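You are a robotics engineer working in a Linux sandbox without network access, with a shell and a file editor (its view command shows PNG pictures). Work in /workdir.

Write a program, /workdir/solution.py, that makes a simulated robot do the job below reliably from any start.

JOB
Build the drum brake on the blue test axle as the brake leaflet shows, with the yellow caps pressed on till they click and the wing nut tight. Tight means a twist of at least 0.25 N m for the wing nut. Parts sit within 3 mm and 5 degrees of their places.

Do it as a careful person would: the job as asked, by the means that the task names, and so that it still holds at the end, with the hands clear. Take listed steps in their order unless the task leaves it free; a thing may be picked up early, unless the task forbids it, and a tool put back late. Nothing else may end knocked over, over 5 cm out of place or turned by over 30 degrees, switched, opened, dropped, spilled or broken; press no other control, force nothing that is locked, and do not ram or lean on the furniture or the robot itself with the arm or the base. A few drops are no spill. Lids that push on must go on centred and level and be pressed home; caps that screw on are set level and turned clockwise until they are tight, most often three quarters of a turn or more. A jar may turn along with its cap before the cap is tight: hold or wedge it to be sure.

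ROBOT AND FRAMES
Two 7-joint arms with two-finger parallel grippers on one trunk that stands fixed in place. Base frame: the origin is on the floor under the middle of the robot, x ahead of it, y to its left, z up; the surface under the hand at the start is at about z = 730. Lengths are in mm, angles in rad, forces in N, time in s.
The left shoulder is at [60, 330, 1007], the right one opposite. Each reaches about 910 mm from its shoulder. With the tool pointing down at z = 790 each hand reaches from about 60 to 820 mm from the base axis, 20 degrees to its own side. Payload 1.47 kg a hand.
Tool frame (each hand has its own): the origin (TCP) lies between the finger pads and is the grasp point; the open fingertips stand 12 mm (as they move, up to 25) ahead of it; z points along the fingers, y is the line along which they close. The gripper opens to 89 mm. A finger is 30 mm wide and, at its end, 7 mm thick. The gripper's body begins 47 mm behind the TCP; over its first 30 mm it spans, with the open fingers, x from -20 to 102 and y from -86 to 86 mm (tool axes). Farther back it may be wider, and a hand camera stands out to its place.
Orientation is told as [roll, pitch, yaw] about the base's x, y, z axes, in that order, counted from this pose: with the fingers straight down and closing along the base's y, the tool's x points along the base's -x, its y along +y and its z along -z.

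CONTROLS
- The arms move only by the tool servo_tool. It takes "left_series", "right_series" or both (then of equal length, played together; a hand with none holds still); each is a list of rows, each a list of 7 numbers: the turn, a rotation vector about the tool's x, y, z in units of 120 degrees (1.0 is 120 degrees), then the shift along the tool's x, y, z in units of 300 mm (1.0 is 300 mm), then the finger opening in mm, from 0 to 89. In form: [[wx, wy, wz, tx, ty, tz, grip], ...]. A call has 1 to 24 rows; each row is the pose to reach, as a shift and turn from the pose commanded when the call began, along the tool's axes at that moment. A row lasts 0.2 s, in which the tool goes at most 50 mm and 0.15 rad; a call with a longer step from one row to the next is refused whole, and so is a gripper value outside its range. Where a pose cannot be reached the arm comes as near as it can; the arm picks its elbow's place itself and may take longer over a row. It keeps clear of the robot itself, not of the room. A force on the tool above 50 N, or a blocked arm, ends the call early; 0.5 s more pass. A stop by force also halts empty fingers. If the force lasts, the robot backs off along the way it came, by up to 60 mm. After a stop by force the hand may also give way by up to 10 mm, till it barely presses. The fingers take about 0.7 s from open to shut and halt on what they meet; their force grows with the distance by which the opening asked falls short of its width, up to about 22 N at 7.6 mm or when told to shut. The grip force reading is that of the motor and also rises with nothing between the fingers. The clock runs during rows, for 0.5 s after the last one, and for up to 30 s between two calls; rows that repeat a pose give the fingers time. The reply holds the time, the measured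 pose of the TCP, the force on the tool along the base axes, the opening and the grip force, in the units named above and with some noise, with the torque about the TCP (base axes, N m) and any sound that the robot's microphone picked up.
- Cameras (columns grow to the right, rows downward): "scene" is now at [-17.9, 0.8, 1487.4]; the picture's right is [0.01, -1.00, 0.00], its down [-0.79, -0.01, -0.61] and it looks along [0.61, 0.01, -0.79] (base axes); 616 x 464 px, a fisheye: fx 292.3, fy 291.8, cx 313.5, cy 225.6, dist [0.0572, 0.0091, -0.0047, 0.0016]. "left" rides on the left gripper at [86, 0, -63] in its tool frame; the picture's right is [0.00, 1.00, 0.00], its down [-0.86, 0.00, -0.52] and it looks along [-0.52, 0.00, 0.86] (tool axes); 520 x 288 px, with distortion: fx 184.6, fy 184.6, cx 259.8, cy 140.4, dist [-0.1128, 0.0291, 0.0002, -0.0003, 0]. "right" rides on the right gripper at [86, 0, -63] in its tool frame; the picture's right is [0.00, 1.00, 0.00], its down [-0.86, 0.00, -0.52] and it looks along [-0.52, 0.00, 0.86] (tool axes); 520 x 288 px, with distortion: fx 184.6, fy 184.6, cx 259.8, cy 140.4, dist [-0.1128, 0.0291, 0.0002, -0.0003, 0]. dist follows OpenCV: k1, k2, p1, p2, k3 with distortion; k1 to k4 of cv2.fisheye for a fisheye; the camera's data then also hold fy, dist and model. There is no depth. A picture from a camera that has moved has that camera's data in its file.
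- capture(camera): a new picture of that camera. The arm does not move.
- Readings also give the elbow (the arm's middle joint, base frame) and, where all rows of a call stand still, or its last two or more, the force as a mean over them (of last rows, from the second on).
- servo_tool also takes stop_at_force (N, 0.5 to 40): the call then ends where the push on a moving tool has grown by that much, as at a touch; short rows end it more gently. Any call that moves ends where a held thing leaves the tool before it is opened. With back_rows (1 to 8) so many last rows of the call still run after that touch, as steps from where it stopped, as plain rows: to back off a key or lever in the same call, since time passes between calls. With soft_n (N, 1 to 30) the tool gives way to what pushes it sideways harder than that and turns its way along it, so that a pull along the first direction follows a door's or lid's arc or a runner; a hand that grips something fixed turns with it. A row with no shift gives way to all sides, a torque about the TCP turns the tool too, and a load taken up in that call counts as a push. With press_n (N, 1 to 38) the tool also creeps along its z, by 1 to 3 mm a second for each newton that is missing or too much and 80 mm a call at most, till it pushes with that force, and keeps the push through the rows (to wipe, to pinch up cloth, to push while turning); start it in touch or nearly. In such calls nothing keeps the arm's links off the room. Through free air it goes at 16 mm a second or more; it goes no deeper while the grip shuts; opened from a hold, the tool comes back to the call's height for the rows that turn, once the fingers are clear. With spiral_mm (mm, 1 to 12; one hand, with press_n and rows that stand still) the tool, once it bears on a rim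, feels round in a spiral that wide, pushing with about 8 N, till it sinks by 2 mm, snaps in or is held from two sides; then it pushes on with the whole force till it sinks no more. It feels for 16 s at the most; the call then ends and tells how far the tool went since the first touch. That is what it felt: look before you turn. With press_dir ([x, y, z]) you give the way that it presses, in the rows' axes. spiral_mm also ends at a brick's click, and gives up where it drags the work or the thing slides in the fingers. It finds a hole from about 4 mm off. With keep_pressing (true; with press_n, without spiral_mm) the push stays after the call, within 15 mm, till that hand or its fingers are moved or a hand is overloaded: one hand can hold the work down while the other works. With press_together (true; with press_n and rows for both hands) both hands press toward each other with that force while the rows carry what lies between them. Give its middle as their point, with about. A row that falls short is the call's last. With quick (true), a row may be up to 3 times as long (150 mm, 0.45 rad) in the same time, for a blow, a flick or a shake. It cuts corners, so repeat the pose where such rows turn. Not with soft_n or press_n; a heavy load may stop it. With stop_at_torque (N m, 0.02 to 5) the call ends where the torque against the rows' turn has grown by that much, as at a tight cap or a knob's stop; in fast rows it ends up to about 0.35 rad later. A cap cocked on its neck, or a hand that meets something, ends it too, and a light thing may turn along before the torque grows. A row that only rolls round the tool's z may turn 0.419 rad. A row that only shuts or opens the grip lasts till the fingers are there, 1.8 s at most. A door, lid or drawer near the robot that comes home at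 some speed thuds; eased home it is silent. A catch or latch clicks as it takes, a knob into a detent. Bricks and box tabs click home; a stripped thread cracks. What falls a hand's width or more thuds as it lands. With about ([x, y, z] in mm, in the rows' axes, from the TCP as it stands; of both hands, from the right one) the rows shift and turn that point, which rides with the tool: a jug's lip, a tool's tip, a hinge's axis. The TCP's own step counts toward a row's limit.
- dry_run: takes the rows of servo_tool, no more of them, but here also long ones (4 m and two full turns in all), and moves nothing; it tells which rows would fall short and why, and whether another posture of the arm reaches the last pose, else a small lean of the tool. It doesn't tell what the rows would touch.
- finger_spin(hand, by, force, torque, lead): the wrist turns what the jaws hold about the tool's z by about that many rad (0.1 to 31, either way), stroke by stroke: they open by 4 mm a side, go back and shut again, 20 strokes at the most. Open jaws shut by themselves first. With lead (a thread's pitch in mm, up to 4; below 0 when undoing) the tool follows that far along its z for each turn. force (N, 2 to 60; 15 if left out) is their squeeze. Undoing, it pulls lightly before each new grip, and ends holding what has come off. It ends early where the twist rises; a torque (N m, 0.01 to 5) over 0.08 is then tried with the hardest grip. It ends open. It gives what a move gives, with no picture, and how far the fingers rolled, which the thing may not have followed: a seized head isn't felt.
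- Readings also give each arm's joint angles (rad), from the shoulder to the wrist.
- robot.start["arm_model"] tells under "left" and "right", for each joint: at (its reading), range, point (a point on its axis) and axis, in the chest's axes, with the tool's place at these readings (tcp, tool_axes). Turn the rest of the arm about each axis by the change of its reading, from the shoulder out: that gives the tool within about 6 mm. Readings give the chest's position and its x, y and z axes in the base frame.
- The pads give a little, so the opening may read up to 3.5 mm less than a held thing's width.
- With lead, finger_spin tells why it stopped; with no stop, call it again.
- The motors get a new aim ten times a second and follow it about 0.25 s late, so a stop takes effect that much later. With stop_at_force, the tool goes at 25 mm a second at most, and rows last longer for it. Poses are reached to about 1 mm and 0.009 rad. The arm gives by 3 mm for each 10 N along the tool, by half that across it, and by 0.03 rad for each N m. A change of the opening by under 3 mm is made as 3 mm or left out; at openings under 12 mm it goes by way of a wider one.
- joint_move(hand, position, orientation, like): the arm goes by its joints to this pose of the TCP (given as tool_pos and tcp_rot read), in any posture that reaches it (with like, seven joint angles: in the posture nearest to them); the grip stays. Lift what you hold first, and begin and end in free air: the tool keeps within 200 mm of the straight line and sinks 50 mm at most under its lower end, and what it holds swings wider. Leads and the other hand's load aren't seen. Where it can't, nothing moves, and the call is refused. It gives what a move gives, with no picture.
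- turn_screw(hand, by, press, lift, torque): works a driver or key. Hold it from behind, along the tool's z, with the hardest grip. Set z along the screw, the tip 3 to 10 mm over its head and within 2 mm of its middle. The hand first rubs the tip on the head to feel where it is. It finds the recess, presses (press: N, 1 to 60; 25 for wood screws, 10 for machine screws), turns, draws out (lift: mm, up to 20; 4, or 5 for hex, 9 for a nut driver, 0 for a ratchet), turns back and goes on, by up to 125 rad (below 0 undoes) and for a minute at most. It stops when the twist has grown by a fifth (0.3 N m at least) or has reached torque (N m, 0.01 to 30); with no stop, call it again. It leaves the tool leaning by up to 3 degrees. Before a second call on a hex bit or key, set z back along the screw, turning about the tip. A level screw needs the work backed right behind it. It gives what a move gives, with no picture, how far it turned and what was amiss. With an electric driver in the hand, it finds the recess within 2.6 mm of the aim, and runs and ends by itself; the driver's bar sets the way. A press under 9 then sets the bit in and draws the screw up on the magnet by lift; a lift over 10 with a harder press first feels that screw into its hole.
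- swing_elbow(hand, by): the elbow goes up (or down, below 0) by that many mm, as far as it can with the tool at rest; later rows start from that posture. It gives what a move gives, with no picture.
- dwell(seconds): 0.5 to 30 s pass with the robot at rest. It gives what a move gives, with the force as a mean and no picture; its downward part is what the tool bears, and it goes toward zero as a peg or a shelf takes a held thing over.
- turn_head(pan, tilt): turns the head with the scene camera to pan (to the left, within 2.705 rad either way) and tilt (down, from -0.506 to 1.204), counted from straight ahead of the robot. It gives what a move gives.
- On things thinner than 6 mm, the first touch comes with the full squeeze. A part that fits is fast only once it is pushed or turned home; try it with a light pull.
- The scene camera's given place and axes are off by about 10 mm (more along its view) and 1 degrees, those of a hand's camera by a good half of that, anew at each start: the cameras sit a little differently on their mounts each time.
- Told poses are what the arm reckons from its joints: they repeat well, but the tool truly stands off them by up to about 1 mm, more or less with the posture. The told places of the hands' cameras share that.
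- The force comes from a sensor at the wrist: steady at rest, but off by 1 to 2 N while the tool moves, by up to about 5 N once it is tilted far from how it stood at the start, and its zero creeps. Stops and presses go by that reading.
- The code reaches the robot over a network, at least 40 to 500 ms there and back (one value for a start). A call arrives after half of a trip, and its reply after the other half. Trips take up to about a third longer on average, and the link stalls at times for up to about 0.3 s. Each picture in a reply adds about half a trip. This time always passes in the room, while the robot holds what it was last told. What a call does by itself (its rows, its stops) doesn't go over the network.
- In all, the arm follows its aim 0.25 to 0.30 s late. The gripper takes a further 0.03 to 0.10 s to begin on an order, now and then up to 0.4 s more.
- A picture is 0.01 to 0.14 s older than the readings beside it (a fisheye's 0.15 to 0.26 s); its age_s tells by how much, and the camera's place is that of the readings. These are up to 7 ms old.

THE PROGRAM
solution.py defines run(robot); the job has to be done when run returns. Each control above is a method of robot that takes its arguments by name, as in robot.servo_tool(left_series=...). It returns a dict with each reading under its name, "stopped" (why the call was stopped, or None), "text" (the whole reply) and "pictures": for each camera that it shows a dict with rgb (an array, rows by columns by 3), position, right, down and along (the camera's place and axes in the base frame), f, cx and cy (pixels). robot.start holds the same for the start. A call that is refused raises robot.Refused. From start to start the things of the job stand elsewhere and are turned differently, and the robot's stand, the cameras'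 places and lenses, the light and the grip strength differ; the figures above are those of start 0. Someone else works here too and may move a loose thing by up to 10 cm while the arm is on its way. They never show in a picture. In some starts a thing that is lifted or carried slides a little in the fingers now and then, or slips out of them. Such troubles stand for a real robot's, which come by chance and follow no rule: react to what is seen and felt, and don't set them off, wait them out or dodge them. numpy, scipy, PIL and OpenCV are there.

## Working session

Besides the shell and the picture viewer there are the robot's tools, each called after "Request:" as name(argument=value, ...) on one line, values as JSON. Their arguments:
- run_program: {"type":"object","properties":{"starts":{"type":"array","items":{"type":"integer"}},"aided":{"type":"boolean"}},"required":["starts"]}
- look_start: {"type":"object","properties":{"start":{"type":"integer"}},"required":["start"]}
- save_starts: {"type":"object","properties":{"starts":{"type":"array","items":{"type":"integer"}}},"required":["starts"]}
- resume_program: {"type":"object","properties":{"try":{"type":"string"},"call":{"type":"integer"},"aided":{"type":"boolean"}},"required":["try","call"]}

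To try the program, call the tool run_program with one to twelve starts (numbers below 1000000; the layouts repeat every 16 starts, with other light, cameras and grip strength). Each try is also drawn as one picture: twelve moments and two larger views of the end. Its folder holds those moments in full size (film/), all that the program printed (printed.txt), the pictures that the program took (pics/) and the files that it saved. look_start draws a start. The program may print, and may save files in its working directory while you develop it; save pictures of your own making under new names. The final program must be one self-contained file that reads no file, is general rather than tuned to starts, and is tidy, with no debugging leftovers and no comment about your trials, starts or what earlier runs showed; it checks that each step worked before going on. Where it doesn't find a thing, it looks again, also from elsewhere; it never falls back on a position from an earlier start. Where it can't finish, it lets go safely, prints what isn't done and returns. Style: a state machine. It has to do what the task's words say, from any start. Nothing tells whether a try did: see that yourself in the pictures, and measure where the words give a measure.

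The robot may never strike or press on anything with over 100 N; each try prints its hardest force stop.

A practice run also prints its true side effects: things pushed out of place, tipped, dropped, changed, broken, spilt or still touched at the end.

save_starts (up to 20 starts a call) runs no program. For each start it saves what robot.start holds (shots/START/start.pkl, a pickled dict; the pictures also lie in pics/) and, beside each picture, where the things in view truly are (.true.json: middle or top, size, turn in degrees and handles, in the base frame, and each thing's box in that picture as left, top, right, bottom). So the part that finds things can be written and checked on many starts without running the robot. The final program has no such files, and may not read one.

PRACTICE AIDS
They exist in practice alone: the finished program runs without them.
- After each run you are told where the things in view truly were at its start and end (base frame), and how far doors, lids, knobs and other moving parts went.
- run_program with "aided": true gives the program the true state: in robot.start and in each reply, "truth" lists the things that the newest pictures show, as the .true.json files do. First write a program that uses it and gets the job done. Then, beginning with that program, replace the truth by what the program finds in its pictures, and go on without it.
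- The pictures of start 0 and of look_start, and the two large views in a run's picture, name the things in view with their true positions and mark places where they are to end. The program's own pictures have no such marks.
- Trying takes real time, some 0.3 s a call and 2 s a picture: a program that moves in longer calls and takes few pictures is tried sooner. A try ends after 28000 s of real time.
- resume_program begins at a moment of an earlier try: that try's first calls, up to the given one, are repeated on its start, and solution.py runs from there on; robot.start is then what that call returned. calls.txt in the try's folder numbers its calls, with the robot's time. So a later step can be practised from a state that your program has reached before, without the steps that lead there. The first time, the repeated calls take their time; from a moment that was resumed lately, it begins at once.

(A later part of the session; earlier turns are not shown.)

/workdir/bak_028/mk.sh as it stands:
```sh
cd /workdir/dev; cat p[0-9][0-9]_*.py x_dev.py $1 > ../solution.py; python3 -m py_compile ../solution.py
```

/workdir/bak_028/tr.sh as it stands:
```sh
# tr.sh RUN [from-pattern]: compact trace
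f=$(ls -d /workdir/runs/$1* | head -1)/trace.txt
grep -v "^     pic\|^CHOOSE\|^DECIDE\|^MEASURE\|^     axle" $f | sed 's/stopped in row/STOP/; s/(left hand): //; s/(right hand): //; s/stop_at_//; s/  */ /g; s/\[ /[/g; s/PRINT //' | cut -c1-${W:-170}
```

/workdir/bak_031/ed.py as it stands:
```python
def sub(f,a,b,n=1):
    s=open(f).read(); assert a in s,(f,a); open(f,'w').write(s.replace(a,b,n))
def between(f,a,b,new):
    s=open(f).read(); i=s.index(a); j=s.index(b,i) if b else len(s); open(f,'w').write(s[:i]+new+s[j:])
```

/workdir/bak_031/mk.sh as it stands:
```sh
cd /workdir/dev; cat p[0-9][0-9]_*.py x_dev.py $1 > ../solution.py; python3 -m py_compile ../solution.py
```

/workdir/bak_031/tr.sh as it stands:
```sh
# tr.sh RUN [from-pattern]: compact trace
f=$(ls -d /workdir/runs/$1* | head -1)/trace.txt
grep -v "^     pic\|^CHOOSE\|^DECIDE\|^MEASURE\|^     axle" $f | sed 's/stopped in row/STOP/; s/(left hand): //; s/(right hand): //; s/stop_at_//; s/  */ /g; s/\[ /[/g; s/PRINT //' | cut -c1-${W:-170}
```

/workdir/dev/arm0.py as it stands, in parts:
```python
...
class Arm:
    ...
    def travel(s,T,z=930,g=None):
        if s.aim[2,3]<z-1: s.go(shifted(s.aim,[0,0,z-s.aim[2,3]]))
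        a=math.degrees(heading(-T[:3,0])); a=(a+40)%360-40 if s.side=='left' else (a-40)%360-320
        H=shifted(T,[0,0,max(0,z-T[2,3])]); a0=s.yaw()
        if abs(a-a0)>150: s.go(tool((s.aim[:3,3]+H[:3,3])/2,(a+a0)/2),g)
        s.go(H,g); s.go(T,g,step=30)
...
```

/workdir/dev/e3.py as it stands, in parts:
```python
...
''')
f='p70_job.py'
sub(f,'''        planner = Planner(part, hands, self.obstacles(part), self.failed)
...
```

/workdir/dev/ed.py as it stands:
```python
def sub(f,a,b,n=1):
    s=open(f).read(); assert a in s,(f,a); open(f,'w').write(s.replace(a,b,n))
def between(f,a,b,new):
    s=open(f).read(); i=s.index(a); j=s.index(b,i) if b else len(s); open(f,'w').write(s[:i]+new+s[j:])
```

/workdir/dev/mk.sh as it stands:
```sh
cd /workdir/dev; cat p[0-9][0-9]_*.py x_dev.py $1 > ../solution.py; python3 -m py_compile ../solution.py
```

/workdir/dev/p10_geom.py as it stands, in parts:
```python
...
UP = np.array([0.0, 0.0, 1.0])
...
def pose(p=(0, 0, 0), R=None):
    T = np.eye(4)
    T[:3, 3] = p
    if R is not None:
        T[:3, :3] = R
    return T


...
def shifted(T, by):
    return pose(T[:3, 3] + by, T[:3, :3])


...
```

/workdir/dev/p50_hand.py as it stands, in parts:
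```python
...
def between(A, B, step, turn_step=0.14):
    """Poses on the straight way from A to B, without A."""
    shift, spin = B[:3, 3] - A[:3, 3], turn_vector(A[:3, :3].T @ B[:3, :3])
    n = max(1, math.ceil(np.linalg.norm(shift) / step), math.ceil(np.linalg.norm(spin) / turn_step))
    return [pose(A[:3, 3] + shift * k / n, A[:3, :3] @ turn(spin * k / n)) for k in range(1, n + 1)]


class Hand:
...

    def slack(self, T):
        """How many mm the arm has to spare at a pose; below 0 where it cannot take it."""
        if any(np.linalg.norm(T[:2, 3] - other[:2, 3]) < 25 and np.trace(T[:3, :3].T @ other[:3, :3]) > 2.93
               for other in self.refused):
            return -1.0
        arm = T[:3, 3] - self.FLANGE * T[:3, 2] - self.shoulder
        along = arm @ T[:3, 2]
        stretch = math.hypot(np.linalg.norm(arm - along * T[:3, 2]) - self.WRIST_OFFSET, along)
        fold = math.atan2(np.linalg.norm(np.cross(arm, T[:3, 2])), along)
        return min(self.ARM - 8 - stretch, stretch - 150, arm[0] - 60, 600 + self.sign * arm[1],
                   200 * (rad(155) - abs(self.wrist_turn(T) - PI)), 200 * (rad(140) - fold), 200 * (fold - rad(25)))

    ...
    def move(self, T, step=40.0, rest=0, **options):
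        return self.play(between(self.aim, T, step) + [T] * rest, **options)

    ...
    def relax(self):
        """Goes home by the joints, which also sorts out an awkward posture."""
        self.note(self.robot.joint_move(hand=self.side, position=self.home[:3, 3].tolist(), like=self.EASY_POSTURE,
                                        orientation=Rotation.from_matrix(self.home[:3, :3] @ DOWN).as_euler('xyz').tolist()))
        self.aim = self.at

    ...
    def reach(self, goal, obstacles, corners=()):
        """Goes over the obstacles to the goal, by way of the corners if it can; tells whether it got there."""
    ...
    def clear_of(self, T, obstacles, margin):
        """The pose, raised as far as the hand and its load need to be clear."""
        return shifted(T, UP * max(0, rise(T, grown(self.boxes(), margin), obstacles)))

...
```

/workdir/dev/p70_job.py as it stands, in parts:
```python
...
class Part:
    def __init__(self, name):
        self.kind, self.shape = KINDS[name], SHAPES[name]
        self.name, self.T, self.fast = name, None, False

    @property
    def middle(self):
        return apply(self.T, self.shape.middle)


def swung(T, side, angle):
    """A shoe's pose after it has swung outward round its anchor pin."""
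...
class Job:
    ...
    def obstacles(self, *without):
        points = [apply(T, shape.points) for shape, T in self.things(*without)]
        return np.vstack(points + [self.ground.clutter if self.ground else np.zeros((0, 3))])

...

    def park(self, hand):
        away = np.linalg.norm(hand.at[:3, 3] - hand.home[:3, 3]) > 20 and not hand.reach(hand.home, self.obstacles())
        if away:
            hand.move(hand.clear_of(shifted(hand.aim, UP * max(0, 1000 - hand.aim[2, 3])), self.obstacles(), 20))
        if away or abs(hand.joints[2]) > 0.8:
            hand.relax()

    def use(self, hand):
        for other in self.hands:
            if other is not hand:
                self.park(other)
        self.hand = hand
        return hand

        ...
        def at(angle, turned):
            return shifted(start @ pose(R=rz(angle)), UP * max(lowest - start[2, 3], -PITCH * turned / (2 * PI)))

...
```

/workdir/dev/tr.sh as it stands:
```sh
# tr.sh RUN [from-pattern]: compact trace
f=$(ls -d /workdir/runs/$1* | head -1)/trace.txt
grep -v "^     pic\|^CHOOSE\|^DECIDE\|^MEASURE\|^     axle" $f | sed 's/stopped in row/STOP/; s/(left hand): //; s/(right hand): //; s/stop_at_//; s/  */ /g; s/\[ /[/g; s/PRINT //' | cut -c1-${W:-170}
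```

```bash
cd /workdir/dev; python3 - <<'EOF'
from ed import *
f='p50_hand.py'
sub(f,'''    def slack(self, T):''','''    @property
    def flipped(self):
        """Whether the wrist has rolled over, so that it now bends the way in which it has little travel."""
        return abs(self.joints[4]) > 1.6 and self.joints[5] < 0

    def slack(self, T):''')
f='p70_job.py'
between(f,"    def park(self","        self.hand = hand\n",'''    def park(self, hand):
        astray = np.linalg.norm(hand.at[:3, 3] - hand.home[:3, 3]) > 20 and not hand.reach(hand.home, self.obstacles())
        if astray:
            hand.move(hand.clear_of(shifted(hand.aim, UP * max(0, hand.home[2, 3] - hand.aim[2, 3])), self.obstacles(), 20))
            hand.move(pose(hand.home[:3, 3], hand.aim[:3, :3]))
        if astray or hand.flipped or abs(hand.joints[2]) > 0.8:
            hand.relax()

    def use(self, hand):
        for other in self.hands:
            if other is not hand or hand.flipped:
                self.park(other)
''')
EOF
cd ../runs; for r in 032_start27[49] 032_start28[0457]; do echo $r; grep -E "near drum|check (drum|tamp|spring|nut)|near nut|posts" $r/trace.txt | cut -c1-130 | sed 's/array//g'; done
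```

```text
032_start274
     posts [([ 33.51, -21.89]), ([-33.45, -21.72])]
   PRINT check tamp 0.20110583680764194 [ 0.1 -0.1  0.6]
   PRINT check spring [-0.05  0.25  0.68 -0.    0.   -0.02]
     posts [([33.98, 21.48]), ([-33.84,  22.08])]
   PRINT check tamp 0.281486106575926 [-0.4 -0.1  0.5]
   PRINT check spring [ 0.26  0.48  0.29 -0.    0.   -0.02]
     near drum score 20123 match 0.76 moved 0.9 [494.6 193.8 730.1][-0.   0.  49.3]
     near drum score 19880 match 0.82 moved 4.7 [408.6   0.  769.7][-0.   0.  50.3]
     near drum score 11229 match 0.56 moved 0.6 [409.4  -0.3 769.8][ 0.   0.  54.7]
   PRINT check drum [-0.06  0.12  0.02  0.    0.    2.51]
     near nut score 2220 match 0.64 moved 0.5 [ 359.4 -319.7  729.8][ 0.   0.  56.5]
     near nut score 810 match 0.61 moved 2.2 [409.5  -0.3 824.6][  0.   -0.  120.3]
   PRINT check nut [ 0.67  0.63 -0.99 -0.   -0.   -2.61]
032_start279
     posts [([ 33.59, -22.01]), ([-32.75, -22.13])]
   PRINT check tamp 0.3497337953984925 [ 0.2 -0.3  0.9]
   PRINT check spring [ 0.2   0.52  0.34 -0.    0.    0.02]
     posts [([34.03, 22.26]), ([-33.54,  22.49])]
     posts [([34.1 , 22.27]), ([-33.45,  22.44])]
   PRINT check tamp 1.2550197694529288 [-0.1  0.3  0.5]
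   PRINT check spring [ 0.41  0.64  0.45  0.   -0.   -3.12]
     near drum score 20570 match 0.76 moved 0.7 [603.1 227.4 730.1][ 0.   0.  63.9]
     near drum score 20115 match 0.79 moved 3.7 [509.6   1.2 770. ][ 0.   0.  51.1]
     near drum score 20390 match 0.81 moved 4.8 [510.4   0.9 770.1][ 0.   0.  50.4]
     near drum score 20536 match 0.80 moved 0.8 [510.3   0.9 769.7][ 0.   0.  54.6]
   PRINT check drum [-0.19  0.34  0.04  0.   -0.    2.52]
     near nut score 2131 match 0.62 moved 1.7 [ 810.9 -284.7  731. ][ 0.   0.  29.4]
     near nut score 2232 match 0.66 moved 7.5 [628.4 -57.9 731.5][ 0.   0.  59.8]
     near nut score 580 match 0.62 moved 2.0 [508.8   0.5 823.9][  0.   -0.  104.2]
   PRINT check nut [-0.13  0.07 -1.   -0.    0.   -2.89]
032_start280
     posts [([ 32.3, -21.5]), ([-34.01, -21.15])]
   PRINT check tamp 0.6645818511337893 [0.1 0.  0.7]
   PRINT check spring [ 0.2   0.33  0.38 -0.   -0.   -3.13]
     posts [([33.31, 22.16]), ([-34.39,  22.62])]
   PRINT check tamp 0.8367956220660062 [-0.3  0.2  1.1]
   PRINT check spring [ 0.78  0.62  0.19 -0.    0.   -0.01]
     near drum score 20162 match 0.74 moved 0.4 [648.  146.  729.6][ 0.   0.  24.8]
     near drum score 18975 match 0.80 moved 0.9 [560.5 -49.4 770. ][  0.    0.  -18.1]
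   PRINT check drum [-0.61  0.19  0.23 -0.    0.    1.25]
     near nut score 2194 match 0.65 moved 0.7 [446.3 -41.5 729.9][-0.   0.   7.3]
     near nut score 654 match 0.61 moved 0.7 [560.  -49.6 823.9][  -0.     0.  -163.8]
   PRINT check nut [ 0.08 -0.9  -0.51 -0.   -0.   -1.29]
032_start284
     near nut score 2191 match 0.70 moved 0.7 [572.9 -47.4 737.7][  0.    0.  122.9]
     posts [([ 34.15, -21.96]), ([-33.74, -21.65])]
   PRINT check tamp 0.9318072260579129 [ 0.2 -0.3  1.2]
   PRINT check spring [-0.23  0.76  0.37 -0.    0.    0.01]
     posts [([34.34, 21.9 ]), ([-33.49,  22.21])]
   PRINT check tamp 0.7862458462162749 [-0.3  0.4  0.7]
   PRINT check spring [ 0.22  0.38  0.67 -0.    0.   -0.02]
     near drum score 18836 match 0.73 moved 1.9 [608.9 169.4 731. ][-0.   0.  14.4]
     near drum score 18131 match 0.75 moved 13.3 [560.    0.2 770.2][-0.   0.  65.6]
     near drum score 18222 match 0.71 moved 1.0 [559.7  -0.6 770.4][-0.  0. 54.]
   PRINT check drum [-0.51  0.27 -0.7   0.   -0.    2.51]
     near nut score 2165 match 0.65 moved 2.9 [442.9  83.5 730.9][ -0.   -0.  158.4]
     near nut score 585 match 0.58 moved 1.2 [559.9   0.5 823.4][  -0.    -0.  -145.5]
   PRINT check nut [-1.38  0.11 -1.    0.    0.   -0.98]
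032_start285
     posts [([ 32.37, -21.74]), ([-34.43, -21.45])]
   PRINT check tamp 0.4209918174540235 [ 0.3 -0.1  0.7]
   PRINT check spring [ 0.22  0.46 -0.69 -0.    0.    0.  ]
     posts [([33.1 , 22.41]), ([-34.58,  22.46])]
   PRINT check tamp 0.16011232515882057 [-0.4 -0.7  1. ]
   PRINT check spring [-0.28  0.19 -0.51 -0.    0.    0.  ]
     near drum score 19858 match 0.77 moved 1.0 [562.3 150.9 730. ][-0.   0.  22.8]
     near drum score 19258 match 0.79 moved 0.5 [460.3   1.8 770. ][  0.   0. -18.]
   PRINT check drum [-0.74 -0.23 -0.07 -0.    0.    1.26]
     near nut score 2188 match 0.68 moved 1.4 [ 335.8 -158.7  730.3][ 0.  0. 80.]
     near nut score 577 match 0.58 moved 1.3 [459.6   1.1 825.1][ -0.    0.  -73.4]
   PRINT check nut [-0.27 -0.11 -1.   -0.    0.    0.29]
032_start287
     posts [([ 31.84, -22.05]), ([-34.15, -21.74])]
   PRINT check tamp 0.8718870007304531 [-0.2  0.   0.7]
   PRINT check spring [-0.47  0.55  0.53 -0.   -0.   -3.13]
     posts [([33.03, 21.83]), ([-34.68,  22.57])]
   PRINT check tamp 0.49689618784714185 [-0.2 -0.1  0.6]
   PRINT check spring [-0.02 -0.44 -0.02 -0.    0.   -0.  ]
     near drum score 19693 match 0.79 moved 1.0 [590.3 208.3 730.2][ 0.  -0.  -7.8]
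     near drum score 18714 match 0.81 moved 0.9 [510.2 -49.2 769.8][  0.   -0.  -17.5]
   PRINT check drum [-0.64  0.76  0.19 -0.    0.    1.26]
     near nut score 2191 match 0.66 moved 1.1 [ 407.8 -161.   730.1][-0.   0.   1.8]
     near nut score 822 match 0.65 moved 0.6 [509.8 -49.8 823.9][ 0.  -0.  95.6]
   PRINT check nut [ 0.25  0.7  -1.   -0.   -0.   -3.05]
```

```bash
cd /workdir/dev; W=150 sh tr.sh 032_start274 | sed -n '/^PICK.*washer/,$p' | grep -v "{} [239] \|cloud" | cut -c1-150 | tail -62; ls /workdir/runs/032_start274/film
```

```text
PICK #904 t1183 cpu144 washer [0.23 0.24 0.54]
 held w 29.3 grasp err [0.52 0.04 -0.14 0. 0. 0. ]
EXTRACT #921 t1199 cpu144 washer 
INSERT #921 t1199 cpu144 washer 
 #923 {} 12 [0.8 -0.1 142. ] F [0. 0.1 -0.1] M [-10. -10. -20.] w 29.3 
 check held washer [0.65 230.26] 0 [0.68 0.34 0.36 0.69 0.66] [-0.02 0.02 -0.13 -0. 0.03 0. ]
 #926 {'force': 3.5} 9 [0.4 -0.2 126. ] F [0.1 -0.1 0. ] M [20. 10. -10.] w 29.3 
 #927 {'force': 7} 3 [0.6 -0.3 119. ] F [0.1 0.5 0. ] M [20. 30. 10.] w 29.3 
 #928 {'force': 5} 4 [0.5 -0.1 117. ] F [0. -0.1 0.2] M [30. 10. 0.] w 29.3 
 #930 {} 1 [0.7 -0.3 120.6] F [0.2 -0.1 0. ] M [20. 20. -20.] w 39.1 
INSPECT #931 t1212 cpu144 washer 
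 near washer score 1057 match 0.75 moved 1.0 [409.4 0.1 822.4][0. 0. 15.4]
CHECK #940 t1226 cpu145 washer 
 check washer [-0.4 0.62 0.92 0. 0. 1.83]
 washer fitted
INSPECT #940 t1226 cpu145 nut 
 near nut score 2220 match 0.64 moved 0.5 [359.4 -319.7 729.8][0. 0. 56.5]
 plan right cost 0.40 w 22.8 open 31.8 32.8 fall 0.0 tool [0. 0. 28.][0. 0. 0.] goal None
PICK #960 t1252 cpu147 nut [-0.07 0.28 0.87]
 held w 22.8 grasp err [-0.24 -0.04 0.62 -0. 0. 0. ]
EXTRACT #978 t1275 cpu148 nut 
INSERT #978 t1275 cpu148 nut 
 #980 {} 24 [129.8 23.2 54.8] F [-0.1 0. -0.7] M [10. -30. 10.] w 22.8 
 #981 {} 16 [1. 0.4 145.7] F [0.1 -0.1 -0.7] M [0. 0. 20.] w 22.8 
 check held nut [0.54 379.61] 0 [0.59 0.51 0.43 0.53 0.45] [0.01 -0.03 0.45 0. 0.02 -0.01]
 #985 {'force': 3.5} 9 [-0. 1.2 133.1] F [0.6 0.1 0.8] M [-40. 20. 0.] w 22.8 STOP 9 the force 
FASTEN #985 t1289 cpu148 nut 
 #986 {'torque': 0.13} 13 [0.8 1.7 132. ] F [2.4 -1.3 0.1] M [-30. 30. 40.] w 21.3 
 #991 {'torque': 0.13} 13 [0.9 1.8 131.3] F [2. -1.7 0.5] M [0. -20. 0.] w 21.3 
 #999 {'torque': 0.13} 13 [0.8 1.9 130.3] F [2.2 -1.4 -0.1] M [-10. -20. 50.] w 21.3 
 #1004 {'torque': 0.13} 13 [0.7 1.7 129.1] F [2.3 -1.7 0. ] M [20. 20. 30.] w 21.3 
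 #1009 {'torque': 0.13} 13 [1.1 1.9 129. ] F [2.1 -1.6 -0.1] M [-10. 20. 30.] w 21.3 
 #1014 {'torque': 0.13} 13 [0.6 1.8 127.5] F [2. -1.4 0. ] M [-50. 0. 50.] w 21.3 
 #1021 {'torque': 0.13} 13 [0.7 1.5 127. ] F [2.6 -1.4 0.3] M [-30. -30. 40.] w 21.3 
 #1026 {'torque': 0.13} 13 [1.1 1.7 125.9] F [2.1 -1.4 0.3] M [-20. 10. 40.] w 21.3 
 #1031 {'torque': 0.13} 13 [0.9 1.6 125.2] F [2.3 -1.5 0.1] M [30. 10. 40.] w 21.3 
 #1036 {'torque': 0.13} 13 [0.9 1.9 123.7] F [2. -1.8 0.6] M [10. -10. 50.] w 21.3 
 #1041 {'torque': 0.13} 13 [0.5 1.3 123.3] F [0. 0.1 0.1] M [-20. -20. 20.] w 21.3 
 #1046 {'torque': 0.13} 13 [0.5 1.3 122.1] F [0.8 0.8 -0.1] M [60. -30. -40.] w 21.3 
 #1051 {'torque': 0.13} 13 [-0.1 1.3 122.7] F [0.2 -0.1 -0.1] M [40. -10. -140.] w 21.3 STOP 3 the torqu 
 wing nut tightened to 0.50 N m
INSPECT #1058 t1427 cpu149 nut 
 near nut score 810 match 0.61 moved 2.2 [409.5 -0.3 824.6][0. -0. 120.3]
CHECK #1067 t1440 cpu151 nut 
 check nut [0.67 0.63 -0.99 -0. -0. -2.61]
 nut fitted
FINISH #1067 t1440 cpu151 nut 
00_0s.png
01_34s.png
02_88s.png
03_168s.png
04_237s.png
05_334s.png
06_514s.png
07_711s.png
08_881s.png
09_1032s.png
10_1271s.png
11_1448s.png
```

```bash
cd /workdir/dev && sh mk.sh && wc -l p*.py x_dev.py ../solution.py
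```

```text
   318 p10_geom.py
   162 p20_parts.py
   251 p30_camera.py
    66 p35_base.py
   314 p40_find.py
   302 p50_hand.py
   185 p60_plan.py
   747 p70_job.py
    93 x_dev.py
  2438 ../solution.py
  4876 total
```

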